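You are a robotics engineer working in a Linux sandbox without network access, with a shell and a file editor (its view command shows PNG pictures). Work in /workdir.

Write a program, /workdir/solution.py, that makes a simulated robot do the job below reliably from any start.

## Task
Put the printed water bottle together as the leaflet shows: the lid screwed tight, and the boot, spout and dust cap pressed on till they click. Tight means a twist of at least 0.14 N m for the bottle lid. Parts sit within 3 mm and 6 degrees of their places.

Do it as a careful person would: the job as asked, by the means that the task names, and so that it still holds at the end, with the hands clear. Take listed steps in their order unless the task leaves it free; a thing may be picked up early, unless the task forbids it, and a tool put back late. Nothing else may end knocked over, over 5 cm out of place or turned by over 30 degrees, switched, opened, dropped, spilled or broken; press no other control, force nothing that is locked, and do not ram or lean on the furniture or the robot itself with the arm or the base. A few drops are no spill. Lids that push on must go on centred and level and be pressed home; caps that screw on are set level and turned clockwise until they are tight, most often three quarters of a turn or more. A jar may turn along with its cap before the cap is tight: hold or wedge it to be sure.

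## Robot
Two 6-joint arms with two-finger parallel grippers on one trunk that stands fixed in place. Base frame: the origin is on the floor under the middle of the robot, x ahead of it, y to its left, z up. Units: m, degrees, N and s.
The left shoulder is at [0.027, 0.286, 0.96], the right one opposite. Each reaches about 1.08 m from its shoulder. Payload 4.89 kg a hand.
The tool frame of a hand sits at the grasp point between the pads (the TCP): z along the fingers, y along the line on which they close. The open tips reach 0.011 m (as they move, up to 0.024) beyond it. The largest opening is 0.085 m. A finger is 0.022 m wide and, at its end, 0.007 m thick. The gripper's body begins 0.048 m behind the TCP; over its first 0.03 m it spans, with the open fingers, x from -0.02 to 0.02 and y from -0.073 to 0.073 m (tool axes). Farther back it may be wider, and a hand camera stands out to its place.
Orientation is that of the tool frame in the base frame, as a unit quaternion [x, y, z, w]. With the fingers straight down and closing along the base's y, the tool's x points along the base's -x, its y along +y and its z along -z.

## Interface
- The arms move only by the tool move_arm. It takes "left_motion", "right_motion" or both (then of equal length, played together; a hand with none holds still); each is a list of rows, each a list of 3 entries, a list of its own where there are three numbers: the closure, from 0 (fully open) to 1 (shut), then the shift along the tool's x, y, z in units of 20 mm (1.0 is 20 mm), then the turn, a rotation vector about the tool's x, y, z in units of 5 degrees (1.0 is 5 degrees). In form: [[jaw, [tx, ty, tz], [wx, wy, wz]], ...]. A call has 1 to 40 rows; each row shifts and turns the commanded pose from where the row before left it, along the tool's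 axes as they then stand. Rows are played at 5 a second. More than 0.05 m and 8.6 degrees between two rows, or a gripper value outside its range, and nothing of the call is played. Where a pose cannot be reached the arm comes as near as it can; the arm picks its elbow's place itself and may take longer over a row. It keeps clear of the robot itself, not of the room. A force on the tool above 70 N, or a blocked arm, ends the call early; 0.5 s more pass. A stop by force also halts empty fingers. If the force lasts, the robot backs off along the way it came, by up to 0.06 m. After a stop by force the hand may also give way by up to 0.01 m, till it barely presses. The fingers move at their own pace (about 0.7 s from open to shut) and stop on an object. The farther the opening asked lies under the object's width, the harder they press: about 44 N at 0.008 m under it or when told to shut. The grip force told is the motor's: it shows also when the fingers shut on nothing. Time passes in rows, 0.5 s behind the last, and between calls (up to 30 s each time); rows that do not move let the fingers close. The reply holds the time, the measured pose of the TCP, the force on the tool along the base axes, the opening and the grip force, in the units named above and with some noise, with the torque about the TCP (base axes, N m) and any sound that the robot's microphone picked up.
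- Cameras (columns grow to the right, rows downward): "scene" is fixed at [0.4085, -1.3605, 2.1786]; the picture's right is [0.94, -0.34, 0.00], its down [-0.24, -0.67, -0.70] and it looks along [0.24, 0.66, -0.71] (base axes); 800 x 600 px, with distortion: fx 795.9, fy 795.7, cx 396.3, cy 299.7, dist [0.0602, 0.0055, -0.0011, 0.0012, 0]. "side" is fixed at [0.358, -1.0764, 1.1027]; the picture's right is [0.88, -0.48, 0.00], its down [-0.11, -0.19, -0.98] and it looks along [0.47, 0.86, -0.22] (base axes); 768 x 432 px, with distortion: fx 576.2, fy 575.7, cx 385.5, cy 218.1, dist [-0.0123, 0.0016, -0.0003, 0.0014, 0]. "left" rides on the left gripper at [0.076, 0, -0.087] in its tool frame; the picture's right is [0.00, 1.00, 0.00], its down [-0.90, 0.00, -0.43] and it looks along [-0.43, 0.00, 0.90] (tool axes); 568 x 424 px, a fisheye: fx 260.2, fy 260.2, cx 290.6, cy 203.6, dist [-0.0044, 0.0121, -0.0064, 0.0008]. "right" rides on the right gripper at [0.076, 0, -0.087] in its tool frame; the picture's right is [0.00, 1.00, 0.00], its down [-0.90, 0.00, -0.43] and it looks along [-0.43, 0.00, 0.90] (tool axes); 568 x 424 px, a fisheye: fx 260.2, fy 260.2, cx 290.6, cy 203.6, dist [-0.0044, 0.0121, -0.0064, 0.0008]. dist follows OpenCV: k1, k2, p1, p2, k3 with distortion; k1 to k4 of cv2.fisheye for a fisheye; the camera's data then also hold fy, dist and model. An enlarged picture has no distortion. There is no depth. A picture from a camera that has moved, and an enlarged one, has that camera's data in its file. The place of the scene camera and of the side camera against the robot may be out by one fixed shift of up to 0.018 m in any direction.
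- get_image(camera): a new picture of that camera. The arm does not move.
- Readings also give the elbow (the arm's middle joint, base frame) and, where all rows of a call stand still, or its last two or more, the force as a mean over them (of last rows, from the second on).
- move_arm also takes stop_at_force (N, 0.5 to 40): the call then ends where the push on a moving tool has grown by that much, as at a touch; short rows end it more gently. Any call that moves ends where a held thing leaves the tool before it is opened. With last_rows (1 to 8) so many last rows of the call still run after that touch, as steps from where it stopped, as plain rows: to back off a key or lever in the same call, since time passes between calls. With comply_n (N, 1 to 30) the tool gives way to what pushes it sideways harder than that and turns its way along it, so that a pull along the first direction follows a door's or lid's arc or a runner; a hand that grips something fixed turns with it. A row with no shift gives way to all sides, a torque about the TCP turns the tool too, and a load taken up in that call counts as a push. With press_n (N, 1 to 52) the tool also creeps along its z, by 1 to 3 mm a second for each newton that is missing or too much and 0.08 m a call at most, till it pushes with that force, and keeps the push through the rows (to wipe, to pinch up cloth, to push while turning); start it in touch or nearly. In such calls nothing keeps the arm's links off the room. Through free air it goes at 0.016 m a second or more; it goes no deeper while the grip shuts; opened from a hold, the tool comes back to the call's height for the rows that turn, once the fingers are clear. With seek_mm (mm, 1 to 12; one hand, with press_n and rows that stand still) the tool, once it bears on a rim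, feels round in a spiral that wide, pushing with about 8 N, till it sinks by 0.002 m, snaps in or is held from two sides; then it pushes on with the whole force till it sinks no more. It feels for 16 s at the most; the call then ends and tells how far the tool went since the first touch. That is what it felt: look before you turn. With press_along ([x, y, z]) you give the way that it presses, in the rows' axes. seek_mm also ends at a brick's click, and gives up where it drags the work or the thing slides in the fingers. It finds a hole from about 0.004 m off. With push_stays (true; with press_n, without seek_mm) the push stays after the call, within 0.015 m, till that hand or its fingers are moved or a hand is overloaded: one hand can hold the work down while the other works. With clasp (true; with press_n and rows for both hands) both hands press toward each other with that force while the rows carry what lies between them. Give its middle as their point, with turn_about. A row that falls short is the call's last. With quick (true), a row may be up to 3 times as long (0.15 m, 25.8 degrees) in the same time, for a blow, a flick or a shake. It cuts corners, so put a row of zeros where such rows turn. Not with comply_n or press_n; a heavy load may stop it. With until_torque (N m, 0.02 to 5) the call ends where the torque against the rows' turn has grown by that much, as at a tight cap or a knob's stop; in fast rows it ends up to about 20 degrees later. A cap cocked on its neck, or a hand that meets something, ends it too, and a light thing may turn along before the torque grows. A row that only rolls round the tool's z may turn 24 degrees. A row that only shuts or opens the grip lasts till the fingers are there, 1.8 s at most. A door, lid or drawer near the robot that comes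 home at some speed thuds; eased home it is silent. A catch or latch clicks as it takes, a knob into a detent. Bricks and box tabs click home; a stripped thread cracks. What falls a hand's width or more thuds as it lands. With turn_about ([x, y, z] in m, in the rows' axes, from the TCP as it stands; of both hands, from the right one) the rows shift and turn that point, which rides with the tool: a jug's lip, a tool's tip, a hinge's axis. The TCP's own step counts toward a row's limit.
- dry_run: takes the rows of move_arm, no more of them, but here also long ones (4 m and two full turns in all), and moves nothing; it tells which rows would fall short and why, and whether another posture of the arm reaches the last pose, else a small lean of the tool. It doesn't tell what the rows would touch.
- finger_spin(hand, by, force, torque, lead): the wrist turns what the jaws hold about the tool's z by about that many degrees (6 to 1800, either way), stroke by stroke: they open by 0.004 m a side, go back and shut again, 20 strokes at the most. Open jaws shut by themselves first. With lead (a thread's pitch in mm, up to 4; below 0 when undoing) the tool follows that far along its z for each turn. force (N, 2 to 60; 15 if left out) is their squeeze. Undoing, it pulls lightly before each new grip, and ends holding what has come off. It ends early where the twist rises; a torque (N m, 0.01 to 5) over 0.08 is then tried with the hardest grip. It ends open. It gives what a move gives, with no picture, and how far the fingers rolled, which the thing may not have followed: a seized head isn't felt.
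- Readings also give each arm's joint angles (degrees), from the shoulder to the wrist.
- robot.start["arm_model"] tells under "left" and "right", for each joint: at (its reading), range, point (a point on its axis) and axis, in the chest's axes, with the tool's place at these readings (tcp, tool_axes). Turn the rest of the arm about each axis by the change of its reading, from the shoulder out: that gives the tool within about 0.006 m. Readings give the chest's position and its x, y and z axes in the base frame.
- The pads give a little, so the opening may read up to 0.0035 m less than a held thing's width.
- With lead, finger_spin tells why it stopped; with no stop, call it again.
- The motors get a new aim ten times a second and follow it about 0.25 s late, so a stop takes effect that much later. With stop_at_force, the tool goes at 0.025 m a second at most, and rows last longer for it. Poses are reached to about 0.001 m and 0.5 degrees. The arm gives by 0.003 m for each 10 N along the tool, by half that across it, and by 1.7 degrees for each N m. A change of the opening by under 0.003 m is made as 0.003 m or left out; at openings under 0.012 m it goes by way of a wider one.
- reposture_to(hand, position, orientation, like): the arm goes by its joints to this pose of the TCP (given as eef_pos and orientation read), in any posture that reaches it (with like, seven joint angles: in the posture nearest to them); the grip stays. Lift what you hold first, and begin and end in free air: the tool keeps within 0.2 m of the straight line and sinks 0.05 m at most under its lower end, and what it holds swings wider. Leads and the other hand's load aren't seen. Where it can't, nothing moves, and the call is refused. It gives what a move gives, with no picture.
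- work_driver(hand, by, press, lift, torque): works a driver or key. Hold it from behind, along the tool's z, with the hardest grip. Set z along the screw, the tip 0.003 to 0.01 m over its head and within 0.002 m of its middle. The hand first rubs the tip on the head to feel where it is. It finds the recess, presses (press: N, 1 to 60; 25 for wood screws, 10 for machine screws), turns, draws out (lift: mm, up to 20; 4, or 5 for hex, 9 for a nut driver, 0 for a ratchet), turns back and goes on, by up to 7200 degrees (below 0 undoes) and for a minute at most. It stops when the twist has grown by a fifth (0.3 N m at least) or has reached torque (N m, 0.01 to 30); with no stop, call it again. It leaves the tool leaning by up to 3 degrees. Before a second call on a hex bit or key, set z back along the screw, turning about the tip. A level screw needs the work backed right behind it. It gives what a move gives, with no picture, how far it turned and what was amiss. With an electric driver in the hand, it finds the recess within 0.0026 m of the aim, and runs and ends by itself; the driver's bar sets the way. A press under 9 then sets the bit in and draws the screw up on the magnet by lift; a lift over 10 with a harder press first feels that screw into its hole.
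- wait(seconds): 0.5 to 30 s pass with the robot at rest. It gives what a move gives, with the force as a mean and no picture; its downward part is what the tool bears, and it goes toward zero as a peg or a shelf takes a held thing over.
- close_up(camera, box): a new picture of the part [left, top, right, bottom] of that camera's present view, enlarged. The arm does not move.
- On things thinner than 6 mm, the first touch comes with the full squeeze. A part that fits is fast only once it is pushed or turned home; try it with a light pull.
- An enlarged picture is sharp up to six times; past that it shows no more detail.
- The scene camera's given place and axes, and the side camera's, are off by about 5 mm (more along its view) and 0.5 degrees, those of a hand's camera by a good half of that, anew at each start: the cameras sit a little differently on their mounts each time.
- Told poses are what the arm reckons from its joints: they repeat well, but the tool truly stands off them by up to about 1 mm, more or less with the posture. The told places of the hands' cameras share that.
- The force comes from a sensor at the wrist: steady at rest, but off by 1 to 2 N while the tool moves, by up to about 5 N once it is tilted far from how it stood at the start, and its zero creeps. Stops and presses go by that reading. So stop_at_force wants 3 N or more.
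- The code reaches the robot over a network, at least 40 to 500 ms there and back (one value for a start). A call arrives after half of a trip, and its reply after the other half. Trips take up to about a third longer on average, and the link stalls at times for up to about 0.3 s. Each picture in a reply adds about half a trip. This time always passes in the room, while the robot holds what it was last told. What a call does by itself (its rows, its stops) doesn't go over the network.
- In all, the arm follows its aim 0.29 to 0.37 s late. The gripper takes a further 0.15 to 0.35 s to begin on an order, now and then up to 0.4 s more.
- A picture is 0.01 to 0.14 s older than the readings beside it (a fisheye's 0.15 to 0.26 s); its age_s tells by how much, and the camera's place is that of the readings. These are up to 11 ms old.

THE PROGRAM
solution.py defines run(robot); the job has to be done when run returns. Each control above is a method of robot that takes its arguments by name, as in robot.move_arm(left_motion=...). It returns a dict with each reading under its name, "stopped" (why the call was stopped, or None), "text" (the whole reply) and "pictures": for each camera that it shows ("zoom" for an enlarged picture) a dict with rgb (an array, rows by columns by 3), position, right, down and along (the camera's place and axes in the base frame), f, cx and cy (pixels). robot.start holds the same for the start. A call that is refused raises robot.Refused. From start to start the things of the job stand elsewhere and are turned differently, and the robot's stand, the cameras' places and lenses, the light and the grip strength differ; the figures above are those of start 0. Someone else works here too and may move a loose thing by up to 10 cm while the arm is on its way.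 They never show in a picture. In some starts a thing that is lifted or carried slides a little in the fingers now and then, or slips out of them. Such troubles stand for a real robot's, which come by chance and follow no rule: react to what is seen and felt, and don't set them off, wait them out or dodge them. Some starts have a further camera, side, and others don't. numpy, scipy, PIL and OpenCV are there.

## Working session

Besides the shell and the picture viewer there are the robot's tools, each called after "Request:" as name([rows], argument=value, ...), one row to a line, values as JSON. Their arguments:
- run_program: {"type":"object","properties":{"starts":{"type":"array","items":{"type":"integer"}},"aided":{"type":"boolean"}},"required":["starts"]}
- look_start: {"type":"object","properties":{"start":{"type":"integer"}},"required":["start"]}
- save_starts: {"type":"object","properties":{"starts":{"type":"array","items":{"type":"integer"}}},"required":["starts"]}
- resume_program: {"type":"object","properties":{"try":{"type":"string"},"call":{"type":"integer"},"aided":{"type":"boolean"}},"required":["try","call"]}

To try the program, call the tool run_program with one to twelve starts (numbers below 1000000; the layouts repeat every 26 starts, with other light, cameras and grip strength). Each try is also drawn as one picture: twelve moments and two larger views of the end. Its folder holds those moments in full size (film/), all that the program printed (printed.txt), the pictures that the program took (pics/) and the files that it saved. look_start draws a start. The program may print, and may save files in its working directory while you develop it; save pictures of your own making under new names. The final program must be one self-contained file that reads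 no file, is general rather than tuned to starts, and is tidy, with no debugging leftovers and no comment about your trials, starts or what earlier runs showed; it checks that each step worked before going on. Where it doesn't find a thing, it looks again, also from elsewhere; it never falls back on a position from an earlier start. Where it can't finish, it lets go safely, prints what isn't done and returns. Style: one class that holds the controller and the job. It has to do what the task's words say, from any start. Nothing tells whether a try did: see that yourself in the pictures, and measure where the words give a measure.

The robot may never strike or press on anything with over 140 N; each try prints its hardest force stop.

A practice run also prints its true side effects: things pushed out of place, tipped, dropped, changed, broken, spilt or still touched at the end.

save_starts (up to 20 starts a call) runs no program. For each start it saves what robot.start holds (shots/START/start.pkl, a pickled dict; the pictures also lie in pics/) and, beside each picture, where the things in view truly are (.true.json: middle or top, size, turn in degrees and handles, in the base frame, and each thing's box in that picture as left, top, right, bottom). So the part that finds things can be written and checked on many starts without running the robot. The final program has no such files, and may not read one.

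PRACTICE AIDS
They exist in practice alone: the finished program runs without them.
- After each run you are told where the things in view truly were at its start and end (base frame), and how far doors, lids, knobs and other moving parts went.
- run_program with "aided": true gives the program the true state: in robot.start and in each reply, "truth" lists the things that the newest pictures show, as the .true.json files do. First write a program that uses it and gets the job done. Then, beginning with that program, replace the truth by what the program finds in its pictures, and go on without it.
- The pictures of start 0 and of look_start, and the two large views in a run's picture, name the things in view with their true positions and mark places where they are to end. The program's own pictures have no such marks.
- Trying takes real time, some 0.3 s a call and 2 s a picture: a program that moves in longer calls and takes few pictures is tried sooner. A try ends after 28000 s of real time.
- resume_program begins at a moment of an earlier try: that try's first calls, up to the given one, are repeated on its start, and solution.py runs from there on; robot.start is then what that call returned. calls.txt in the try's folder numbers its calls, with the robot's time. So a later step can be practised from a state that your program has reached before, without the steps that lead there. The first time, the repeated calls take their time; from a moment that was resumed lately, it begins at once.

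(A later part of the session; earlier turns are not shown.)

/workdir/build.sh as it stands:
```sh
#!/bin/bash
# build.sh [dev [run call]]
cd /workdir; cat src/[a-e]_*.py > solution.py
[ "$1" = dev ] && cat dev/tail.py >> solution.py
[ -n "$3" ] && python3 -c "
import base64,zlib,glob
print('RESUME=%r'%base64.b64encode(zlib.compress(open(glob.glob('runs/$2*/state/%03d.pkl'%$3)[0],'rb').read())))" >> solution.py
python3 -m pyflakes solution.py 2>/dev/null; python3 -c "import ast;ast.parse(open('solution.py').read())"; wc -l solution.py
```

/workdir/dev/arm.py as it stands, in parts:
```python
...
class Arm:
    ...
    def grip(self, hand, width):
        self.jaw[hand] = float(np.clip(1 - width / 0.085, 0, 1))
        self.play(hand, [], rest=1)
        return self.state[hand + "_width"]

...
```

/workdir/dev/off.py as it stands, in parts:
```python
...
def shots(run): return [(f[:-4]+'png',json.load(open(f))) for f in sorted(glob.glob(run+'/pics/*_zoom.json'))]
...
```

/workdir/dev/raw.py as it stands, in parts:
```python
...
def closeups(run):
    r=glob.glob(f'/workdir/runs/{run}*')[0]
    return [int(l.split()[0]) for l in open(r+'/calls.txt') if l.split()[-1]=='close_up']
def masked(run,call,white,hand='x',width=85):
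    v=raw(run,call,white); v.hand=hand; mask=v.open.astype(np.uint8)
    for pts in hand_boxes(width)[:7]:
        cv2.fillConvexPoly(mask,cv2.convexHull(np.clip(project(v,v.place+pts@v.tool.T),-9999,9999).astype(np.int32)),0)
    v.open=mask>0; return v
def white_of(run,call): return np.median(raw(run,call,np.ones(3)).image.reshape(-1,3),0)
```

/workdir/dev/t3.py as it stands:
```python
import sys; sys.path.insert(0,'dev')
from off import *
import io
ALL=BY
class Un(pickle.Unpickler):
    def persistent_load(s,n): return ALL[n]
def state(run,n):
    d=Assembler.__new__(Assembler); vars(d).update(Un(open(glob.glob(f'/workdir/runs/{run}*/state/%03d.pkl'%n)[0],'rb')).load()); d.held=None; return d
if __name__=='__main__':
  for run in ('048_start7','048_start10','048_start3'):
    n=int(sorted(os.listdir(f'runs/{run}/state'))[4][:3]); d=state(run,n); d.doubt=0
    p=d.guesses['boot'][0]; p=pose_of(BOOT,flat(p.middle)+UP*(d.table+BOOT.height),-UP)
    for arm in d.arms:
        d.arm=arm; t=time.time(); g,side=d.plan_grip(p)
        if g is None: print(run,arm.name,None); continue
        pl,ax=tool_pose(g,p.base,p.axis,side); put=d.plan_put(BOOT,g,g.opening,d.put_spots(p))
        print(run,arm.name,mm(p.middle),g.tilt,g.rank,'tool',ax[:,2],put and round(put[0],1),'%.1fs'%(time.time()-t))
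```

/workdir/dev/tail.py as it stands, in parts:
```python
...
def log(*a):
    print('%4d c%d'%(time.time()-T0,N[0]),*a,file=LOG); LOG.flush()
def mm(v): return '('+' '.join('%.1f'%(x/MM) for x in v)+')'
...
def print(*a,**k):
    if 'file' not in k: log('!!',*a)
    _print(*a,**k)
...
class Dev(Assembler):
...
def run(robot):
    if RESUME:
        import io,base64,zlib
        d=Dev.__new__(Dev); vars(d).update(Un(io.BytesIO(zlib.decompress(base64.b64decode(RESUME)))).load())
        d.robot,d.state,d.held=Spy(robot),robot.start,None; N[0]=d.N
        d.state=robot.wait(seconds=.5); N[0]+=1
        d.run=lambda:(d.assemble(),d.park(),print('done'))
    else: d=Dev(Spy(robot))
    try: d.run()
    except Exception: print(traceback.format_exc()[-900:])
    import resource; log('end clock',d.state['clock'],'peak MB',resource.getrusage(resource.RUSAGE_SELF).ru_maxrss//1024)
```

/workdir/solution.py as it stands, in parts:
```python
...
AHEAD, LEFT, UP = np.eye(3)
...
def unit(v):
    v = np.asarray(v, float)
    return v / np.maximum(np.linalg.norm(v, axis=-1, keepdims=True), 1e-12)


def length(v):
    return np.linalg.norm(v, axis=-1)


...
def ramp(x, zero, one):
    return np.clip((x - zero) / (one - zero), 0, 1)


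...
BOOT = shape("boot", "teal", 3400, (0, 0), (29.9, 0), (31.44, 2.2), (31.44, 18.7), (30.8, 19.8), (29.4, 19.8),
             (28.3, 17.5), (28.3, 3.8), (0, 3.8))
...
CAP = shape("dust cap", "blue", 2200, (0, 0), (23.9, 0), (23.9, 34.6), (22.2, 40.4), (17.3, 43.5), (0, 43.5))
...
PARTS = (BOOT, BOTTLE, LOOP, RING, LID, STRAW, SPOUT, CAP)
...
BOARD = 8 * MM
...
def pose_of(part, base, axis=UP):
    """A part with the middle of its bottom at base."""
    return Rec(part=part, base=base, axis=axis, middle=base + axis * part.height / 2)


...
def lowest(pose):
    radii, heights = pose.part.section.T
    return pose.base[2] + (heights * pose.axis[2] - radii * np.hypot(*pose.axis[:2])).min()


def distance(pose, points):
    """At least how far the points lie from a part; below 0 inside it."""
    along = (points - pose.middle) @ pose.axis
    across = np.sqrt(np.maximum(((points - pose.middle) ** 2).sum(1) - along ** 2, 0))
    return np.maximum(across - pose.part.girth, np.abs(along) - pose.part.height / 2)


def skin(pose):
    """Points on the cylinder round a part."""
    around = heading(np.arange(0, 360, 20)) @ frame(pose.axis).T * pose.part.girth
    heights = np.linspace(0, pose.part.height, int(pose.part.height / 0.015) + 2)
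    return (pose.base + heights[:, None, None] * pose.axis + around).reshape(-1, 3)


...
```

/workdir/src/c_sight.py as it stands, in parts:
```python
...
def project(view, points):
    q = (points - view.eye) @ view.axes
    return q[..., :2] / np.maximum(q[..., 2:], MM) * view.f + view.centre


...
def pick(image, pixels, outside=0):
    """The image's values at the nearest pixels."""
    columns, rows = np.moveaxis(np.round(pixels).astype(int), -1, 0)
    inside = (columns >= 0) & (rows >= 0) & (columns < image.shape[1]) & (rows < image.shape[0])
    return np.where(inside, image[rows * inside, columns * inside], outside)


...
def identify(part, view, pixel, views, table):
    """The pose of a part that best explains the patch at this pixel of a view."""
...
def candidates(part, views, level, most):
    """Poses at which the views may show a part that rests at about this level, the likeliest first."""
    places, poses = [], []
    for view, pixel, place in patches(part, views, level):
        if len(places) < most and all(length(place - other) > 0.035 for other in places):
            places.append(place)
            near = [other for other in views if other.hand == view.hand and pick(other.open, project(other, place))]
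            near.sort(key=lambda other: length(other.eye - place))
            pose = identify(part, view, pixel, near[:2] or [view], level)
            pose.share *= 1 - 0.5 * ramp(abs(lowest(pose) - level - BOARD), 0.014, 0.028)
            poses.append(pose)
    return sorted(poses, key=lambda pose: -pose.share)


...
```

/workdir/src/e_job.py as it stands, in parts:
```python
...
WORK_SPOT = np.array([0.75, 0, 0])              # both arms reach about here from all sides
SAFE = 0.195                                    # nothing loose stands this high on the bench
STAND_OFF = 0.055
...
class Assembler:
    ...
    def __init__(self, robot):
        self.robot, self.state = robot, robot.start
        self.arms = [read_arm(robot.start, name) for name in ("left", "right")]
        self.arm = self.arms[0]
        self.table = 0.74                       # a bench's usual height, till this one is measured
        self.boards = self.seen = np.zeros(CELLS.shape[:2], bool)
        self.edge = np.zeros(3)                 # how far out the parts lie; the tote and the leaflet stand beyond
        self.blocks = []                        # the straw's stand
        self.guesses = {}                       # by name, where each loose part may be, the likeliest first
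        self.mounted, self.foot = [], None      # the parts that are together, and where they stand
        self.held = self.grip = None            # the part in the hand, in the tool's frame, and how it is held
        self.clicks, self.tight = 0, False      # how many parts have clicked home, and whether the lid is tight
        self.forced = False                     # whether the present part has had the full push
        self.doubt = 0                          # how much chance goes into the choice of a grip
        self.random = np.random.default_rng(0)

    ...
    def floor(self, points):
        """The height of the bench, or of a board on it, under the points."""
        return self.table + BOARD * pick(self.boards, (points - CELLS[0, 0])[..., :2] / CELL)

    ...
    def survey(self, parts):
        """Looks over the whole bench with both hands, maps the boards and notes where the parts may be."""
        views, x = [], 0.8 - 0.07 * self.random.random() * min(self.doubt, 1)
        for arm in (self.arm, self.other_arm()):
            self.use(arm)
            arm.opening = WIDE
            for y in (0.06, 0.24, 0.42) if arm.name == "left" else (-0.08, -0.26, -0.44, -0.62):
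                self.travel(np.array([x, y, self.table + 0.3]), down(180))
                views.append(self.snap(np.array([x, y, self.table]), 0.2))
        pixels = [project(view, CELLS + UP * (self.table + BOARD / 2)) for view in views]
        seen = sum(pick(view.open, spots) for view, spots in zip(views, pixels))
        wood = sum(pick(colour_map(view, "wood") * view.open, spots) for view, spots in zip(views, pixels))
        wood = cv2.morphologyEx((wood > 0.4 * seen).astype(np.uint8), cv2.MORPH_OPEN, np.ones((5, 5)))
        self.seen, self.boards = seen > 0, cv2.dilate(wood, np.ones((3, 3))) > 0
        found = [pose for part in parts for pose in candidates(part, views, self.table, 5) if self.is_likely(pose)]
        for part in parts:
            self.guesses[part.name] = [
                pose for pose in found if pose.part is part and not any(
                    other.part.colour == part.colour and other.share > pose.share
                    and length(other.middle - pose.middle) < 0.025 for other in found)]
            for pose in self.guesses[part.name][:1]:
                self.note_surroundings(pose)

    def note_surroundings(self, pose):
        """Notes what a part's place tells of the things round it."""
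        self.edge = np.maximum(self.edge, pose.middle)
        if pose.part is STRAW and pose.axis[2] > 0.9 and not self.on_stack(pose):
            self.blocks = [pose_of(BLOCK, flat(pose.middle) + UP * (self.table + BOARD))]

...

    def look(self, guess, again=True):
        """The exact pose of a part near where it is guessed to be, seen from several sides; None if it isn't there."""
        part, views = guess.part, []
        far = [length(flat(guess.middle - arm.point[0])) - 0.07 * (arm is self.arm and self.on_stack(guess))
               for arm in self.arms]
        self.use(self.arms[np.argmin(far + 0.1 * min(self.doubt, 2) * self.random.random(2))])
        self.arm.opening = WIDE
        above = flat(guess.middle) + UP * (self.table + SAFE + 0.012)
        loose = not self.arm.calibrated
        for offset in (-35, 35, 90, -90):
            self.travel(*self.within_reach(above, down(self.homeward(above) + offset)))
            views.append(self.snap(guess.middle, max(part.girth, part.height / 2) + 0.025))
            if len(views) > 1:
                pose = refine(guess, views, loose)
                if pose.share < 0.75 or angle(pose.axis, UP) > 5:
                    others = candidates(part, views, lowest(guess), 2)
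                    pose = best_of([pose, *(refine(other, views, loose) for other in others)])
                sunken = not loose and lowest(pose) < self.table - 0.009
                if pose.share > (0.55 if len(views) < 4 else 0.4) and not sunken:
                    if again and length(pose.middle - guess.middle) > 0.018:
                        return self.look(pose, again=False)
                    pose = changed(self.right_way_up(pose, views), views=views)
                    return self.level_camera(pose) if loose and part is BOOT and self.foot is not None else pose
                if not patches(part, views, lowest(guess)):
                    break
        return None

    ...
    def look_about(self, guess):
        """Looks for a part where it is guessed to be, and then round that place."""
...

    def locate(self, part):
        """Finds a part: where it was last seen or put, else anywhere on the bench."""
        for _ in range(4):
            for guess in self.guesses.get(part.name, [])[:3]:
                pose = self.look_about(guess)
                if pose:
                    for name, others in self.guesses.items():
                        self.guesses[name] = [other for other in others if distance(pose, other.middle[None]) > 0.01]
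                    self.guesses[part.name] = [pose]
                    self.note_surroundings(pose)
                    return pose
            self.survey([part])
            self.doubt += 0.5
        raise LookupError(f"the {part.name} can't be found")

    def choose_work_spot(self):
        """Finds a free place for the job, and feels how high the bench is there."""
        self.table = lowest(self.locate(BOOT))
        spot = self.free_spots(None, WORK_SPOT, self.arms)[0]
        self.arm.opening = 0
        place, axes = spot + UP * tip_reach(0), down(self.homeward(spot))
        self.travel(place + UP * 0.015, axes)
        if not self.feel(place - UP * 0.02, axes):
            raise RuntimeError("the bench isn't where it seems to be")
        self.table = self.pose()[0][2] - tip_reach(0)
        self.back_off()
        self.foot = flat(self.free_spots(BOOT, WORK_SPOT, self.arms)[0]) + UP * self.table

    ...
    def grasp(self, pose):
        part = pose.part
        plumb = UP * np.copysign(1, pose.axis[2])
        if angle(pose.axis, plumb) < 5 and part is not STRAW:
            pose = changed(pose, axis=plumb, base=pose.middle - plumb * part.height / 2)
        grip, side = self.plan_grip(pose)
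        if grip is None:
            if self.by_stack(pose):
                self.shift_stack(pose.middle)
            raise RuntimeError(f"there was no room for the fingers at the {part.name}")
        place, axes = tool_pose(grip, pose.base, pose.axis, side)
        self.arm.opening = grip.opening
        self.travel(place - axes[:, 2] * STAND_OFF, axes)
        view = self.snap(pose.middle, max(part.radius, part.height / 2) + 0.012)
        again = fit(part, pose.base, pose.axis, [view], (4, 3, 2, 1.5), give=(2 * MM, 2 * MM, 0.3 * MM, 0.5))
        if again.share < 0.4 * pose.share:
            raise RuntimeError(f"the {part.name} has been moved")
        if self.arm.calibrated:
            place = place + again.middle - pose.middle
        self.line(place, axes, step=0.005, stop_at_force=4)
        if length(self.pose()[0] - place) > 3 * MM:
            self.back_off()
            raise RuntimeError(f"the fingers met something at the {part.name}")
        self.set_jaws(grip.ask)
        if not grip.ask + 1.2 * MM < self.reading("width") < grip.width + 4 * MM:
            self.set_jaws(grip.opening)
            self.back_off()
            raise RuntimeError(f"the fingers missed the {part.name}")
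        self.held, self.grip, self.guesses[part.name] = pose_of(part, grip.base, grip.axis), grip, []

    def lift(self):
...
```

View /workdir/m1.png

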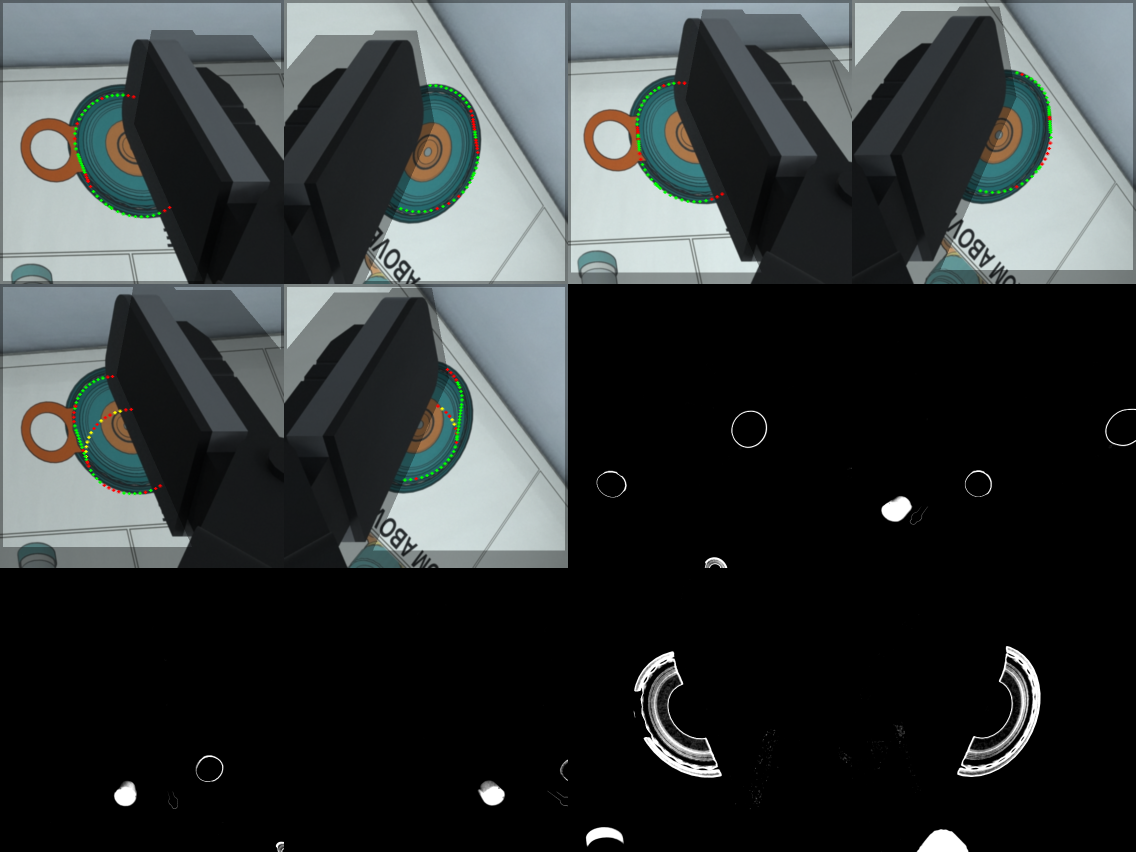

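```bash
cd /workdir && python3 - <<'E'
p='src/c_sight.py'; s=open(p).read()
old=s[s.index('            near.sort(key=lambda other: length(other.eye - place))'):s.index('            poses.append(pose)')]
new='''            near = sorted(near, key=lambda other: length(other.eye - place))[:2] or [view]
            pose = identify(part, view, pixel, near, level)
            in_sight = max(pick(other.open, project(other, skin(pose))).mean() for other in near)
            pose.share *= in_sight * (1 - 0.5 * ramp(abs(lowest(pose) - level - BOARD), 0.014, 0.028))
'''
s=s.replace(old,new); open(p,'w').write(s)

p='src/e_job.py'; s=open(p).read()
def sub(a,b):
    global s
    assert s.count(a)==1,a; s=s.replace(a,b)
sub('''                sunken = not loose and lowest(pose) < self.table - 0.009
                if pose.share > (0.55 if len(views) < 4 else 0.4) and not sunken:
''','''                if pose.share > (0.55 if len(views) < 4 else 0.4) and self.is_real(pose):
''')
sub('''    def look(self, guess, again=True):
''','''    def is_real(self, pose):
        """A part doesn't sink into the bench, and one that seems to float far out is a picture on the leaflet."""
        sunken = self.arm.calibrated and lowest(pose) < self.table - 0.009
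        floats = pose.middle[0] > FAR_OUT and lowest(pose) > self.floor(skin(pose)).max() + 0.012
        return not (sunken or floats)

    def look(self, guess, again=True):
''')
sub('''SAFE = 0.195 ''','''FAR_OUT = 1.0                                   # from here on the leaflet may stand
SAFE = 0.195 ''')
old=s[s.index('    def locate(self, part):'):s.index('    def choose_work_spot')]
new='''    def places_to_look(self, part):
        """Where a part was last seen or put, and then where new surveys show it.

        What has eluded the fingers time and again may be something else, and so comes after the rest.
        """
        expected = self.guesses[part.name][:3]
        elusive, self.misses = expected[:1] if self.misses >= 3 else [], self.misses % 3
        yield from [] if elusive else expected
        for _ in range(3):
            self.survey([part])
            self.doubt += 0.5
            yield from sorted(self.guesses[part.name][:3] + expected[:1],
                              key=lambda guess: [length(guess.middle - pose.middle) < 0.05 for pose in elusive])

    def locate(self, part):
        for guess in self.places_to_look(part):
            pose = self.look_about(guess)
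            if pose:
                for name, others in self.guesses.items():
                    self.guesses[name] = [other for other in others if distance(pose, other.middle[None]) > 0.01]
                self.guesses[part.name] = [pose]
                self.note_surroundings(pose)
                return pose
        raise LookupError(f"the {part.name} can't be found")

'''
s=s.replace(old,new)
sub('''        self.doubt = 0                          # how''','''        self.misses = 0                         # how many grips in a row have failed
        self.doubt = 0                          # how''')
sub('''        part = pose.part
        plumb = UP''','''        part, self.misses = pose.part, self.misses + 1
        plumb = UP''')
sub('''        self.held, self.grip, self.guesses[part.name] = pose_of(part, grip.base, grip.axis), grip, []
''','''        self.held, self.grip = pose_of(part, grip.base, grip.axis), grip
        self.guesses[part.name], self.misses = [], 0
''')
open(p,'w').write(s)
E
sed -i 's/d.robot,d.state,d.held=Spy(robot),robot.start,None; N\[0\]=d.N/d.robot,d.state,d.held,d.misses=Spy(robot),robot.start,None,0; N[0]=d.N/' dev/tail.py
sed -i 's/d.held=None; return d/d.held=None; d.misses=0; return d/' dev/t3.py
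./build.sh; awk 'length>120' solution.py; nproc
cat > dev/t7.py <<'E'
import sys; sys.path.insert(0,'dev')
from raw import *
def surveys(run):
    r=glob.glob(f'/workdir/runs/{run}*')[0]; cl=closeups(run); S=shots(r); out=[]; cur=[]
    for c,(f,j) in zip(cl,S):
        if j['position'][2]>1.105 and j['f']<700 and abs(j['along'][1])<.05 and j['along'][0]>.1: cur.append((c,'l' if j['position'][1]>0 else 'r'))
        else:
            if len(cur)>=7: out.append(cur[:7])
            cur=[]
    return out
for run in sys.argv[1:]:
    try: SS=surveys(run)
    except Exception as e: print(run,'ERR',e); continue
    if len(SS)<2: print(run,'no survey'); continue
    w={h:white_of(run,[c for c,k in SS[0] if k==h][0]) for h in 'lr'}
    for n,parts in ((0,(BOOT,)),(1,PARTS[1:])):
        V=[masked(run,c,w[h],h) for c,h in SS[n]]; out=[]
        for part in parts:
            C=[p for p in candidates(part,V,.74,5) if p.share>.15 and .55<p.middle[0]<1.08]
            out.append('%s %s'%(part.name.split()[-1],'/'.join('%.2f%s'%(p.share,'!' if p.middle[0]>1 else '') for p in C[:3])))
        print(run,n,'; '.join(out),flush=True)
E
time python3 dev/t7.py 059_start2203
```

```text
1433 solution.py
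2
059_start2203 0 boot 0.67/0.25
059_start2203 1 bottle 0.80/0.48/0.31; loop 0.75/0.17; ring 0.79/0.30; lid 0.72/0.49; straw 0.69; spout 0.92/0.30/0.22; cap 0.76/0.33!/0.32
real	0m6.383s
user	0m6.518s
sys	0m0.088s
```

```bash
cd /workdir && R=$(ls runs | grep -E '^(045|051|052|054|055|059)_'); A=$(echo "$R" | awk 'NR%2'); B=$(echo "$R" | awk 'NR%2==0'); (python3 dev/t7.py $A > tmp/a.txt 2>&1 & python3 dev/t7.py $B > tmp/b.txt 2>&1; wait); cat tmp/a.txt tmp/b.txt | sort | awk '{ if ($2==0) printf "%s %s %s | ", $1,$3,$4; else { $1="";$2=""; print } }' | cut -c1-230
```

```text
045_start2 boot 0.77/0.45 |   bottle 0.29/0.16; loop 0.72/0.19; ring 0.84/0.21; lid 0.80/0.52; straw 0.65/0.59; spout 0.87/0.27; cap 0.89/0.39
045_start3 boot 0.80/0.45 |   bottle 0.66/0.18/0.17; loop 0.67/0.15; ring 0.53/0.27; lid 0.68/0.43; straw 0.71/0.63; spout 0.96/0.27; cap 0.80/0.25
045_start5 boot 0.71/0.22 |   bottle 0.40/0.20; loop 0.73/0.21; ring 0.91/0.47; lid 0.60/0.50; straw 0.64; spout 0.93/0.20; cap 0.78
045_start52 boot 0.76/0.22 |   bottle 0.82/0.26/0.23; loop 0.65/0.19; ring 0.86/0.24; lid 0.81/0.51; straw 0.68; spout 0.96/0.33/0.21; cap 0.89
045_start61 boot 0.79/0.24 |   bottle 0.85/0.84/0.16; loop 0.75/0.20; ring 0.82/0.39; lid 0.79/0.46; straw 0.33; spout 0.92/0.26; cap 0.77
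045_start7 boot 0.74/0.25 |   bottle 0.78; loop 0.74/0.19; ring 0.85/0.15; lid 0.80/0.52; straw 0.68/0.67; spout 0.96/0.63/0.28; cap 0.78/0.22
051_start13 boot 0.74/0.26 |   bottle 0.38/0.22/0.18; loop 0.71/0.21; ring 0.91/0.32; lid 0.68/0.48; straw 0.65; spout 0.74/0.29/0.26; cap 0.88
051_start14 boot 0.77/0.25 |   bottle 0.83/0.83/0.29; loop 0.38/0.21; ring 0.80/0.19; lid 0.86/0.52; straw 0.66; spout 0.96/0.58; cap 0.84/0.29
051_start15 boot 0.68/0.27 |   bottle 0.81/0.29/0.28; loop 0.69/0.24; ring 0.90/0.26; lid 0.65/0.47; straw 0.68/0.68; spout 0.84/0.30/0.23; cap 0.75
051_start16 boot 0.74/0.22 |   bottle 0.31/0.25; loop 0.72/0.19; ring 0.87/0.32; lid 0.71/0.54; straw 0.69; spout 0.86/0.27; cap 0.93
051_start17 boot 0.68/0.20 |   bottle 0.82/0.82/0.21; loop 0.71/0.21; ring 0.91/0.49; lid 0.81/0.48; straw 0.65; spout 0.89/0.27; cap 0.87/0.31
051_start18 boot 0.81/0.23 |   bottle 0.78/0.20/0.18; loop 0.74/0.26; ring 0.80/0.19; lid 0.83/0.58; straw 0.32; spout 0.83/0.24; cap 0.75
052_start19 boot 0.71/0.27 |   bottle 0.83/0.43/0.20; loop 0.70/0.20; ring 0.86/0.36; lid 0.70/0.46; straw 0.71; spout 0.92/0.29/0.26; cap 0.90
052_start20 boot 0.67/0.29 |   bottle 0.82/0.82/0.21; loop 0.74/0.19; ring 0.75/0.32; lid 0.87/0.55; straw 0.68; spout 0.94/0.24; cap 0.71
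052_start21 boot 0.70/0.21 |   bottle 0.50/0.21/0.20; loop 0.74/0.20; ring 0.86/0.29; lid 0.74/0.52; straw 0.69; spout 0.83/0.32/0.29; cap 0.86
052_start22 boot 0.65/0.25 |   bottle 0.86/0.35/0.35; loop 0.68/0.17; ring 0.92/0.18; lid 0.60/0.52; straw 0.73; spout 0.91/0.29/0.23; cap 0.79
052_start23 boot 0.64/0.23 |   bottle 0.81/0.36/0.25; loop 0.66; ring 0.84/0.17; lid 0.68/0.51; straw 0.69/0.68; spout 0.86/0.70/0.29; cap 0.79
052_start24 boot 0.62/0.43 |   bottle 0.78/0.17/0.16; loop 0.71/0.18; ring 0.74/0.23; lid 0.84/0.43; straw 0.41/0.20; spout 0.84/0.27; cap 0.78/0.42!
052_start25 boot 0.68/0.25 |   bottle 0.83; loop 0.77/0.20; ring 0.85/0.25; lid 0.71/0.51; straw 0.65; spout 0.79/0.25; cap 0.65/0.29
  [Errno 2] No such file or directory: '/workdir/runs/054_start1078/calls.txt'
  [Errno 2] No such file or directory: '/workdir/runs/054_start1189/calls.txt'
054_start1300 boot 0.62/0.21 |   bottle 0.78; loop 0.64/0.20; ring 0.78/0.31; lid 0.76/0.51; straw 0.67; spout 0.93/0.33/0.23; cap 0.89
054_start1411 boot 0.69/0.24 |   bottle 0.84/0.25; loop 0.77/0.20; ring 0.83/0.23; lid 0.80/0.54; straw 0.70/0.65; spout 0.96/0.24; cap 0.81/0.16
  [Errno 2] No such file or directory: '/workdir/runs/054_start1522/calls.txt'
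  survey
  survey
054_start523 boot 0.82/0.50 |   bottle 0.89/0.18; loop 0.77; ring 0.62/0.28; lid 0.44/0.33; straw 0.69/0.63; spout 0.93/0.21; cap 0.82/0.26
054_start634 boot 0.66/0.22 |   bottle 0.96/0.96/0.24; loop 0.74/0.20; ring 0.83/0.38; lid 0.71/0.53; straw 0.62; spout 0.93/0.27/0.25; cap 0.75/0.30
054_start745 boot 0.69/0.23 |   bottle 0.85/0.85/0.25; loop 0.76/0.17; ring 0.85/0.34; lid 0.86/0.52; straw 0.71; spout 0.92/0.33; cap 0.86/0.29
054_start856 boot 0.65/0.36 |   bottle 0.30/0.27/0.22; loop 0.70/0.19; ring 0.83/0.27; lid 0.71/0.49; straw 0.70/0.69; spout 0.83/0.27; cap 0.81/0.38!
054_start967 boot 0.71/0.22 |   bottle 0.84; loop 0.74/0.17; ring 0.93/0.27; lid 0.62/0.43; straw 0.69; spout 0.95/0.28; cap 0.74
055_start1078 boot 0.76/0.26 |   bottle 0.84/0.83/0.40; loop 0.63/0.24; ring 0.80/0.49; lid 0.81/0.46; straw 0.57/0.36; spout 0.93/0.27; cap 0.78
055_start1189 boot 0.60/0.23 |   bottle 0.84/0.44/0.25; loop 0.76/0.15; ring 0.80/0.38; lid 0.49/0.46; straw 0.63; spout 0.85/0.29/0.25; cap 0.80/0.33!
055_start1522 boot 0.75/0.40 |   bottle 0.81/0.81; loop 0.32/0.20; ring 0.79/0.26/0.22; lid 0.84/0.55; straw 0.62!; spout 0.96/0.54; cap 0.84/0.29
055_start301 boot 0.79/0.33 |   bottle 0.84/0.40/0.24; loop 0.74/0.17; ring 0.90/0.43; lid 0.63/0.55; straw 0.76/0.76; spout 0.75/0.30/0.28; cap 0.83
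055_start412 boot 0.71/0.22 |   bottle 0.88/0.24/0.22; loop 0.71/0.15; ring 0.90/0.48; lid 0.57/0.52; straw 0.76; spout 0.94/0.32/0.24; cap 0.70
055_start856 boot 0.68/0.32 |   bottle 0.82/0.27/0.23; loop 0.72/0.19; ring 0.82/0.28; lid 0.68/0.48; straw 0.78/0.16; spout 0.75/0.27; cap 0.80/0.37!
059_start2001 boot 0.74/0.26 |   bottle 0.79/0.22; loop 0.76/0.23; ring 0.86/0.44; lid 0.75/0.54; straw 0.71; spout 0.80/0.22; cap 0.69/0.31
059_start2102 boot 0.71/0.21 |   bottle 0.72/0.26/0.20; loop 0.68/0.17; ring 0.77/0.33; lid 0.58/0.53; straw 0.70; spout 0.92/0.29/0.25; cap 0.70
059_start2203 boot 0.67/0.25 |   bottle 0.80/0.48/0.31; loop 0.75/0.17; ring 0.79/0.30; lid 0.72/0.49; straw 0.69; spout 0.92/0.30/0.22; cap 0.76/0.33!/0.32
059_start2304 boot 0.70/0.22 |   bottle 0.28/0.23; loop 0.71/0.20; ring 0.84/0.23; lid 0.79/0.52; straw 0.68; spout 0.82/0.27; cap 0.96
059_start2405 boot 0.85/0.25 |   bottle 0.42/0.26/0.23; loop 0.74/0.26; ring 0.90/0.48; lid 0.68/0.52; straw 0.69; spout 0.74/0.26; cap 0.89
059_start2506 boot 0.67/0.23 |   bottle 0.93/0.93/0.17; loop 0.71/0.21; ring 0.87/0.34; lid 0.72/0.53; straw 0.64; spout 0.96/0.29/0.26; cap 0.79/0.25
```

```bash
cd /workdir && python3 - <<'E'
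p='src/e_job.py'; s=open(p).read()
a='''            for pose in self.guesses[part.name][:1]:
                self.note_surroundings(pose)
'''
b='''            for pose in self.guesses[part.name][:1]:
                if pose.middle[0] < FAR_OUT:
                    self.note_surroundings(pose)
'''
assert a in s; open(p,'w').write(s.replace(a,b))
E
./build.sh dev; cat >> solution.py <<'E'
_adv=Dev.advance
def adv(s):
    if s.mounted and all(a.calibrated for a in s.arms):
        ax=unit([-.64,.08,.77]); decoy=pose_of(CAP,np.array([1.077,-.065,.779])-ax*CAP.height/2,ax)
        s.guesses[CAP.name]=[decoy]; p=s.locate(CAP); log('TEST float check ->',mm(p.middle))
        s.is_real=lambda p:True; s.guesses[CAP.name]=[decoy]
        for i in range(6):
            p=s.locate(CAP); log('TEST elusive',i,mm(p.middle),s.misses)
            if p.middle[0]<1: break
            try: s.grasp(p)
            except RuntimeError as e: log('TEST',e)
        raise LookupError('test over')
    _adv(s)
Dev.advance=adv
E
```

```text
1583 solution.py
```

Request:
run_program(starts=[2203], aided=true)

```text
start 2203: the program ran to its end; ended at 363 s after 167 calls; force stops 0; side effects: none; picture: runs/060_start2203/film.png
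truly, at the start (base frame, m): bottle boot middle [0.868, -0.126, 0.75], turned -35.0 degrees; carry loop middle [0.843, 0.117, 0.76], turned -98.0 degrees; sealing ring middle [0.868, 0.306, 0.758], turned -98.0 degrees; drinking straw middle [0.877, -0.384, 0.815], turned -91.0 degrees; printed bottle middle [0.835, 0.226, 0.776], turned 119.0 degrees; bottle lid middle [0.86, -0.29, 0.761], turned -100.0 degrees; drinking spout middle [0.804, -0.368, 0.752], turned 31.0 degrees; dust cap middle [0.912, -0.471, 0.769], turned -62.0 degrees; bottle parts board middle [0.855, 0.205, 0.748], turned -98.0 degrees; small yellow t-shirt middle [0.747, 0.508, 0.775], its own corners (two of the hem, then the upper outer ends) [[0.669, 0.501, 0.745], [0.741, 0.511, 0.745], [0.798, 0.407, 0.745], [0.693, 0.583, 0.745]], the middle of its top edge [0.832, 0.483, 0.749], 21% lying open; lid parts board middle [0.876, -0.408, 0.764], turned -91.0 degrees; shirt tote middle [0.852, 0.495, 0.77], turned -90.0 degrees
truly, at the end (base frame, m): bottle boot middle [0.748, -0.001, 0.75], turned -19.0 degrees; carry loop middle [0.843, 0.117, 0.76], turned -98.0 degrees; sealing ring middle [0.868, 0.306, 0.758], turned -98.0 degrees; drinking straw middle [0.877, -0.384, 0.815], turned -91.0 degrees; printed bottle middle [0.835, 0.226, 0.776], turned 119.0 degrees; bottle lid middle [0.86, -0.29, 0.761], turned -100.0 degrees; drinking spout middle [0.804, -0.368, 0.752], turned 31.0 degrees; dust cap middle [0.912, -0.471, 0.769], turned -62.0 degrees; small yellow t-shirt middle [0.747, 0.508, 0.775], its own corners (two of the hem, then the upper outer ends) [[0.669, 0.501, 0.745], [0.741, 0.511, 0.745], [0.798, 0.407, 0.745], [0.693, 0.583, 0.745]], the middle of its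 top edge [0.832, 0.483, 0.749], 21% lying open
Not done: bottle, carry loop, sealing ring, lid, straw, spout, dust cap; test over.
```

```bash
cd /workdir && sed -n '/calib left/,$p' runs/060_start2203/log.txt | cut -c1-200
```

```text
 162 c77 calib left (3.7 1.0 -0.1) [0.01 0.04 0.37] (746.3 -1.4 740.0) share 0.99 err(-1.7 -0.4 -0.1) tilt 0.0/0
 195 c92 survey bottle 0.82/0.19; loop 0.68; ring 0.79/0.28; lid 0.74; straw 0.72; spout 0.88; cap 0.84/0.32;
 206 c96 look straw right OK 2 (875.9 -383.9 815.2) share 0.86 err(-1.1 0.1 0.2) tilt 0.1/0 
 227 c104 look dust cap right NONE 4 (1080.8 -63.0 776.2) share 0.52 err(168.8 408.0 7.2) tilt 71.6/0 
 237 c109 look dust cap right NONE 2 (748.6 -5.0 768.7) share 0.27 err(-163.4 466.0 -0.3) tilt 14.7/0 vs seat (4.6 -8.6 -125.4)
 264 c124 survey cap 0.83/0.31;
 274 c129 look dust cap right OK 2 (911.4 -470.6 769.6) share 0.71 err(-0.6 0.4 0.6) tilt 0.4/0 
 274 c129 TEST float check -> (911.4 -470.6 769.6)
 280 c133 look dust cap right OK 2 (1074.2 -65.5 787.0) share 0.79 err(162.2 405.5 18.0) tilt 20.3/0 
 280 c133 TEST elusive 0 (1074.2 -65.5 787.0) 0
 281 c133 grip tilt -30 rank 1 tool 49 q6 -21 gaps (23.0 29.1)
 292 c137    .  (1054.1 -73.2 804.0) F [1.4, 0.9, -0.9] w 64.0 stopped in row 11 (right hand): the force on the tool changed by as much as 
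 293 c138 stand-off share 0.50 err(160.6 406.2 18.0) tilt 20.3/0 w 64.0
 293 c138 TEST the fingers met something at the dust cap
 301 c142 look dust cap right OK 2 (1086.9 -66.3 777.6) share 0.76 err(174.9 404.7 8.6) tilt 146.7/0 
 301 c142 TEST elusive 1 (1086.9 -66.3 777.6) 1
 301 c142 TEST there was no room for the fingers at the dust cap
 310 c146 look dust cap right OK 2 (1087.0 -66.9 777.8) share 0.75 err(175.0 404.1 8.8) tilt 147.8/0 
 310 c146 TEST elusive 2 (1087.0 -66.9 777.8) 2
 310 c146 TEST there was no room for the fingers at the dust cap
 336 c161 survey cap 0.81/0.32;
 346 c166 look dust cap right OK 2 (911.5 -470.4 768.9) share 0.72 err(-0.5 0.6 -0.1) tilt 0.7/0 
 346 c166 TEST elusive 3 (911.5 -470.4 768.9) 0
 346 c166 !! Not done: bottle, carry loop, sealing ring, lid, straw, spout, dust cap; test over.
 349 c167 end clock 362.8 peak MB 284
```

```bash
cd /workdir && ./build.sh && awk 'length>120' solution.py; cp solution.py old/final3.py; cp -r src old/src6
```

```text
1434 solution.py
```

Request:
run_program(starts=[2607,2708,2809,2910,3011,3112])

```text
start 2607: the program ran to its end; ended at 906 s after 362 calls; force stops 0; side effects: none; picture: runs/061_start2607/film.png
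truly, at the start (base frame, m): bottle boot middle [0.873, -0.142, 0.75], turned -11.0 degrees; carry loop middle [0.887, 0.069, 0.76], turned -86.0 degrees; sealing ring middle [0.873, 0.259, 0.758], turned -86.0 degrees; drinking straw middle [0.876, -0.447, 0.815], turned -94.0 degrees; printed bottle middle [0.879, 0.171, 0.81], turned -86.0 degrees; bottle lid middle [0.832, -0.346, 0.759], turned 65.0 degrees; drinking spout middle [0.899, -0.399, 0.763], turned -59.0 degrees; dust cap middle [0.833, -0.509, 0.769], turned 50.0 degrees; lid parts board middle [0.874, -0.47, 0.764], turned -94.0 degrees; bottle parts board middle [0.88, 0.157, 0.748], turned -86.0 degrees; small yellow t-shirt middle [0.746, 0.458, 0.775], its own corners (two of the hem, then the upper outer ends) [[0.669, 0.451, 0.745], [0.741, 0.461, 0.745], [0.797, 0.357, 0.745], [0.692, 0.533, 0.745]], the middle of its top edge [0.831, 0.434, 0.749], 21% lying open; shirt tote middle [0.852, 0.445, 0.77], turned -90.0 degrees
truly, at the end (base frame, m): bottle boot middle [0.751, -0.003, 0.75], turned 2.0 degrees; carry loop middle [0.763, -0.009, 0.848], turned -27.0 degrees; sealing ring middle [0.751, -0.003, 0.854], turned -150.0 degrees; drinking straw middle [0.751, -0.003, 0.833], turned -18.0 degrees; printed bottle middle [0.751, -0.003, 0.806], turned -135.0 degrees; bottle lid middle [0.751, -0.003, 0.87], turned 41.0 degrees; drinking spout middle [0.751, -0.003, 0.893], turned -117.0 degrees; dust cap middle [0.751, -0.003, 0.895], turned 76.0 degrees; small yellow t-shirt middle [0.746, 0.458, 0.775], its own corners (two of the hem, then the upper outer ends) [[0.669, 0.451, 0.745], [0.741, 0.461, 0.745], [0.797, 0.357, 0.745], [0.692, 0.533, 0.745]], the middle of its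 top edge [0.831, 0.434, 0.749], 21% lying open
the lid has been moved; trying again
The bottle is put together.

start 2708: the program ran to its end; ended at 939 s after 359 calls; force stops 0; side effects: none; picture: runs/061_start2708/film.png
truly, at the start (base frame, m): bottle boot middle [0.903, -0.094, 0.75], turned 5.0 degrees; carry loop middle [0.853, 0.115, 0.76], turned -88.0 degrees; sealing ring middle [0.845, 0.305, 0.758], turned -88.0 degrees; drinking straw middle [0.894, -0.376, 0.815], turned -92.0 degrees; printed bottle middle [0.855, 0.227, 0.776], turned -128.0 degrees; bottle lid middle [0.861, -0.253, 0.758], turned 145.0 degrees; drinking spout middle [0.89, -0.334, 0.763], turned -126.0 degrees; dust cap middle [0.89, -0.506, 0.769], turned -92.0 degrees; lid parts board middle [0.893, -0.4, 0.764], turned -92.0 degrees; small yellow t-shirt middle [0.747, 0.508, 0.775], its own corners (two of the hem, then the upper outer ends) [[0.669, 0.501, 0.745], [0.741, 0.511, 0.745], [0.798, 0.407, 0.745], [0.693, 0.583, 0.745]], the middle of its top edge [0.832, 0.483, 0.749], 21% lying open; bottle parts board middle [0.849, 0.203, 0.748], turned -88.0 degrees
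truly, at the end (base frame, m): bottle boot middle [0.75, -0.003, 0.75], turned 22.0 degrees; carry loop middle [0.762, -0.007, 0.848], turned -14.0 degrees; sealing ring middle [0.75, -0.004, 0.854], turned -153.0 degrees; drinking straw middle [0.749, -0.004, 0.833], turned -31.0 degrees; printed bottle middle [0.75, -0.003, 0.806], turned -6.0 degrees; bottle lid middle [0.75, -0.003, 0.87], turned -128.0 degrees; drinking spout middle [0.75, -0.003, 0.893], turned 25.0 degrees; dust cap middle [0.75, -0.003, 0.895], turned -15.0 degrees; small yellow t-shirt middle [0.747, 0.508, 0.775], its own corners (two of the hem, then the upper outer ends) [[0.669, 0.501, 0.745], [0.741, 0.511, 0.745], [0.798, 0.407, 0.745], [0.693, 0.583, 0.745]], the middle of its top edge [0.832, 0.483, 0.749], 21% lying open
The bottle is put together.

start 2809: the program ran to its end; ended at 958 s after 401 calls; force stops 0; side effects: none; picture: runs/061_start2809/film.png
truly, at the start (base frame, m): bottle boot middle [0.877, -0.174, 0.75], turned 30.0 degrees; carry loop middle [0.883, 0.053, 0.76], turned -91.0 degrees; sealing ring middle [0.888, 0.243, 0.758], turned -91.0 degrees; drinking straw middle [0.878, -0.426, 0.815], turned -90.0 degrees; printed bottle middle [0.845, 0.159, 0.776], turned -139.0 degrees; bottle lid middle [0.912, -0.329, 0.76], turned 34.0 degrees; drinking spout middle [0.93, -0.472, 0.76], turned -157.0 degrees; dust cap middle [0.85, -0.542, 0.769], turned -151.0 degrees; small yellow t-shirt middle [0.747, 0.458, 0.775], its own corners (two of the hem, then the upper outer ends) [[0.669, 0.451, 0.745], [0.741, 0.461, 0.745], [0.797, 0.357, 0.745], [0.693, 0.533, 0.745]], the middle of its top edge [0.832, 0.433, 0.749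], 21% lying open; bottle parts board middle [0.885, 0.141, 0.748], turned -91.0 degrees; lid parts board middle [0.878, -0.45, 0.764], turned -90.0 degrees; shirt tote middle [0.852, 0.445, 0.77], turned -90.0 degrees
truly, at the end (base frame, m): bottle boot middle [0.75, -0.005, 0.75], turned 46.0 degrees; carry loop middle [0.763, -0.008, 0.848], turned -15.0 degrees; sealing ring middle [0.75, -0.004, 0.854], turned -149.0 degrees; drinking straw middle [0.75, -0.004, 0.833], turned -14.0 degrees; printed bottle middle [0.75, -0.005, 0.806], turned -6.0 degrees; bottle lid middle [0.75, -0.005, 0.87], turned 42.0 degrees; drinking spout middle [0.75, -0.005, 0.893], turned -84.0 degrees; dust cap middle [0.75, -0.005, 0.895], turned -75.0 degrees; small yellow t-shirt middle [0.747, 0.458, 0.775], its own corners (two of the hem, then the upper outer ends) [[0.669, 0.451, 0.745], [0.741, 0.461, 0.745], [0.797, 0.357, 0.745], [0.693, 0.533, 0.745]], the middle of its top edge [0.832, 0.433, 0.749], 21% lying open
The bottle is put together.

start 2910: the program ran to its end; ended at 975 s after 416 calls; force stops 0; side effects: none; picture: runs/061_start2910/film.png
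truly, at the start (base frame, m): bottle boot middle [0.872, -0.036, 0.75], turned 8.0 degrees; carry loop middle [0.878, 0.216, 0.76], turned -89.0 degrees; sealing ring middle [0.876, 0.406, 0.758], turned -89.0 degrees; drinking straw middle [0.87, -0.279, 0.815], turned -87.0 degrees; printed bottle middle [0.877, 0.318, 0.81], turned -89.0 degrees; bottle lid middle [0.916, -0.179, 0.759], turned 39.0 degrees; drinking spout middle [0.938, -0.257, 0.753], turned -107.0 degrees; dust cap middle [0.861, -0.436, 0.769], turned 105.0 degrees; bottle parts board middle [0.877, 0.304, 0.748], turned -89.0 degrees; small yellow t-shirt middle [0.747, 0.608, 0.775], its own corners (two of the hem, then the upper outer ends) [[0.669, 0.601, 0.745], [0.741, 0.611, 0.745], [0.798, 0.507, 0.745], [0.693, 0.683, 0.745]], the middle of its top edge [0.832, 0.583, 0.749], 21% lying open; shirt tote middle [0.852, 0.595, 0.77], turned -90.0 degrees; lid parts board middle [0.871, -0.303, 0.764], turned -87.0 degrees; small green t-shirt middle [0.956, 0.602, 0.776], its own corners (two of the hem, then the upper outer ends) [[0.939, 0.594, 0.765], [0.959, 0.588, 0.745], [0.975, 0.662, 0.745], [0.98, 0.498, 0.752]], the middle of its top edge [1.019, 0.598, 0.745], 20% lying open
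truly, at the end (base frame, m): bottle boot middle [0.748, -0.003, 0.75], turned 14.0 degrees; carry loop middle [0.759, -0.008, 0.848], turned -25.0 degrees; sealing ring middle [0.747, -0.002, 0.854], turned -160.0 degrees; drinking straw middle [0.748, -0.003, 0.833], turned -27.0 degrees; printed bottle middle [0.748, -0.003, 0.806], turned -160.0 degrees; bottle lid middle [0.748, -0.003, 0.87], turned 93.0 degrees; drinking spout middle [0.748, -0.003, 0.893], turned -21.0 degrees; dust cap middle [0.748, -0.003, 0.895], turned -178.0 degrees; small yellow t-shirt middle [0.747, 0.608, 0.775], its own corners (two of the hem, then the upper outer ends) [[0.669, 0.601, 0.745], [0.741, 0.611, 0.745], [0.798, 0.507, 0.745], [0.693, 0.683, 0.745]], the middle of its top edge [0.832, 0.583, 0.749], 21% lying open
The bottle is put together.

start 3011: the program ran to its end; ended at 1064 s after 464 calls; force stops 0; side effects: none; picture: runs/061_start3011/film.png
truly, at the start (base frame, m): bottle boot middle [0.886, -0.096, 0.75], turned 31.0 degrees; carry loop middle [0.833, 0.118, 0.76], turned -103.0 degrees; sealing ring middle [0.877, 0.303, 0.758], turned -103.0 degrees; drinking straw middle [0.885, -0.378, 0.815], turned -91.0 degrees; printed bottle middle [0.856, 0.217, 0.81], turned -103.0 degrees; bottle lid middle [0.924, -0.264, 0.758], turned -165.0 degrees; drinking spout middle [0.811, -0.393, 0.752], turned -78.0 degrees; dust cap middle [0.92, -0.508, 0.769], turned 118.0 degrees; bottle parts board middle [0.853, 0.204, 0.748], turned -103.0 degrees; lid parts board middle [0.885, -0.402, 0.764], turned -91.0 degrees
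truly, at the end (base frame, m): bottle boot middle [0.746, -0.011, 0.75], turned 50.0 degrees; carry loop middle [0.758, -0.016, 0.848], turned -24.0 degrees; sealing ring middle [0.747, -0.01, 0.854], turned -166.0 degrees; drinking straw middle [0.746, -0.011, 0.833], turned 172.0 degrees; printed bottle middle [0.746, -0.011, 0.806], turned -160.0 degrees; bottle lid middle [0.746, -0.011, 0.87], turned -154.0 degrees; drinking spout middle [0.746, -0.011, 0.893], turned 133.0 degrees; dust cap middle [0.746, -0.011, 0.895], turned 123.0 degrees; small yellow t-shirt middle [0.747, 0.508, 0.775], its own corners (two of the hem, then the upper outer ends) [[0.669, 0.501, 0.745], [0.741, 0.511, 0.745], [0.798, 0.407, 0.745], [0.693, 0.583, 0.745]], the middle of its top edge [0.832, 0.483, 0.749], 21% lying open
the straw slipped out of the fingers; trying again
the dust cap slipped out of the fingers; trying again
The bottle is put together.

start 3112: the program ran to its end; ended at 1251 s after 568 calls; force stops 0; side effects: none; picture: runs/061_start3112/film.png
truly, at the start (base frame, m): bottle boot middle [0.861, -0.22, 0.75], turned 16.0 degrees; carry loop middle [0.86, 0.023, 0.76], turned -94.0 degrees; sealing ring middle [0.874, 0.212, 0.758], turned -94.0 degrees; drinking straw middle [0.867, -0.461, 0.815], turned -94.0 degrees; printed bottle middle [0.867, 0.125, 0.81], turned -94.0 degrees; bottle lid middle [0.919, -0.411, 0.76], turned -173.0 degrees; drinking spout middle [0.92, -0.486, 0.759], turned 9.0 degrees; dust cap middle [0.837, -0.574, 0.769], turned -81.0 degrees; small yellow t-shirt middle [0.746, 0.408, 0.775], its own corners (two of the hem, then the upper outer ends) [[0.669, 0.401, 0.745], [0.741,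 0.411, 0.745], [0.797, 0.307, 0.745], [0.692, 0.483, 0.745]], the middle of its top edge [0.831, 0.384, 0.749], 21% lying open; bottle parts board middle [0.866, 0.111, 0.748], turned -94.0 degrees
truly, at the end (base frame, m): bottle boot middle [0.724, -0.004, 0.75], turned 49.0 degrees; carry loop middle [0.736, -0.01, 0.848], turned -27.0 degrees; sealing ring middle [0.724, -0.003, 0.854], turned -139.0 degrees; drinking straw middle [0.724, -0.004, 0.833], turned -25.0 degrees; printed bottle middle [0.724, -0.004, 0.806], turned -134.0 degrees; bottle lid middle [0.724, -0.004, 0.87], turned -151.0 degrees; drinking spout middle [0.724, -0.004, 0.893], turned -82.0 degrees; dust cap middle [0.724, -0.004, 0.895], turned 167.0 degrees; small yellow t-shirt middle [0.746, 0.408, 0.775], its own corners (two of the hem, then the upper outer ends) [[0.669, 0.401, 0.745], [0.741, 0.411, 0.745], [0.797, 0.307, 0.745], [0.692, 0.483, 0.745]], the middle of its top edge [0.831, 0.384, 0.749], 21% lying open
the spout slipped out of the fingers; trying again
the dust cap slipped out of the fingers; trying again
The bottle is put together.
```

```bash
cd /workdir && cmp solution.py old/final3.py && echo same
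```

```text
same
```

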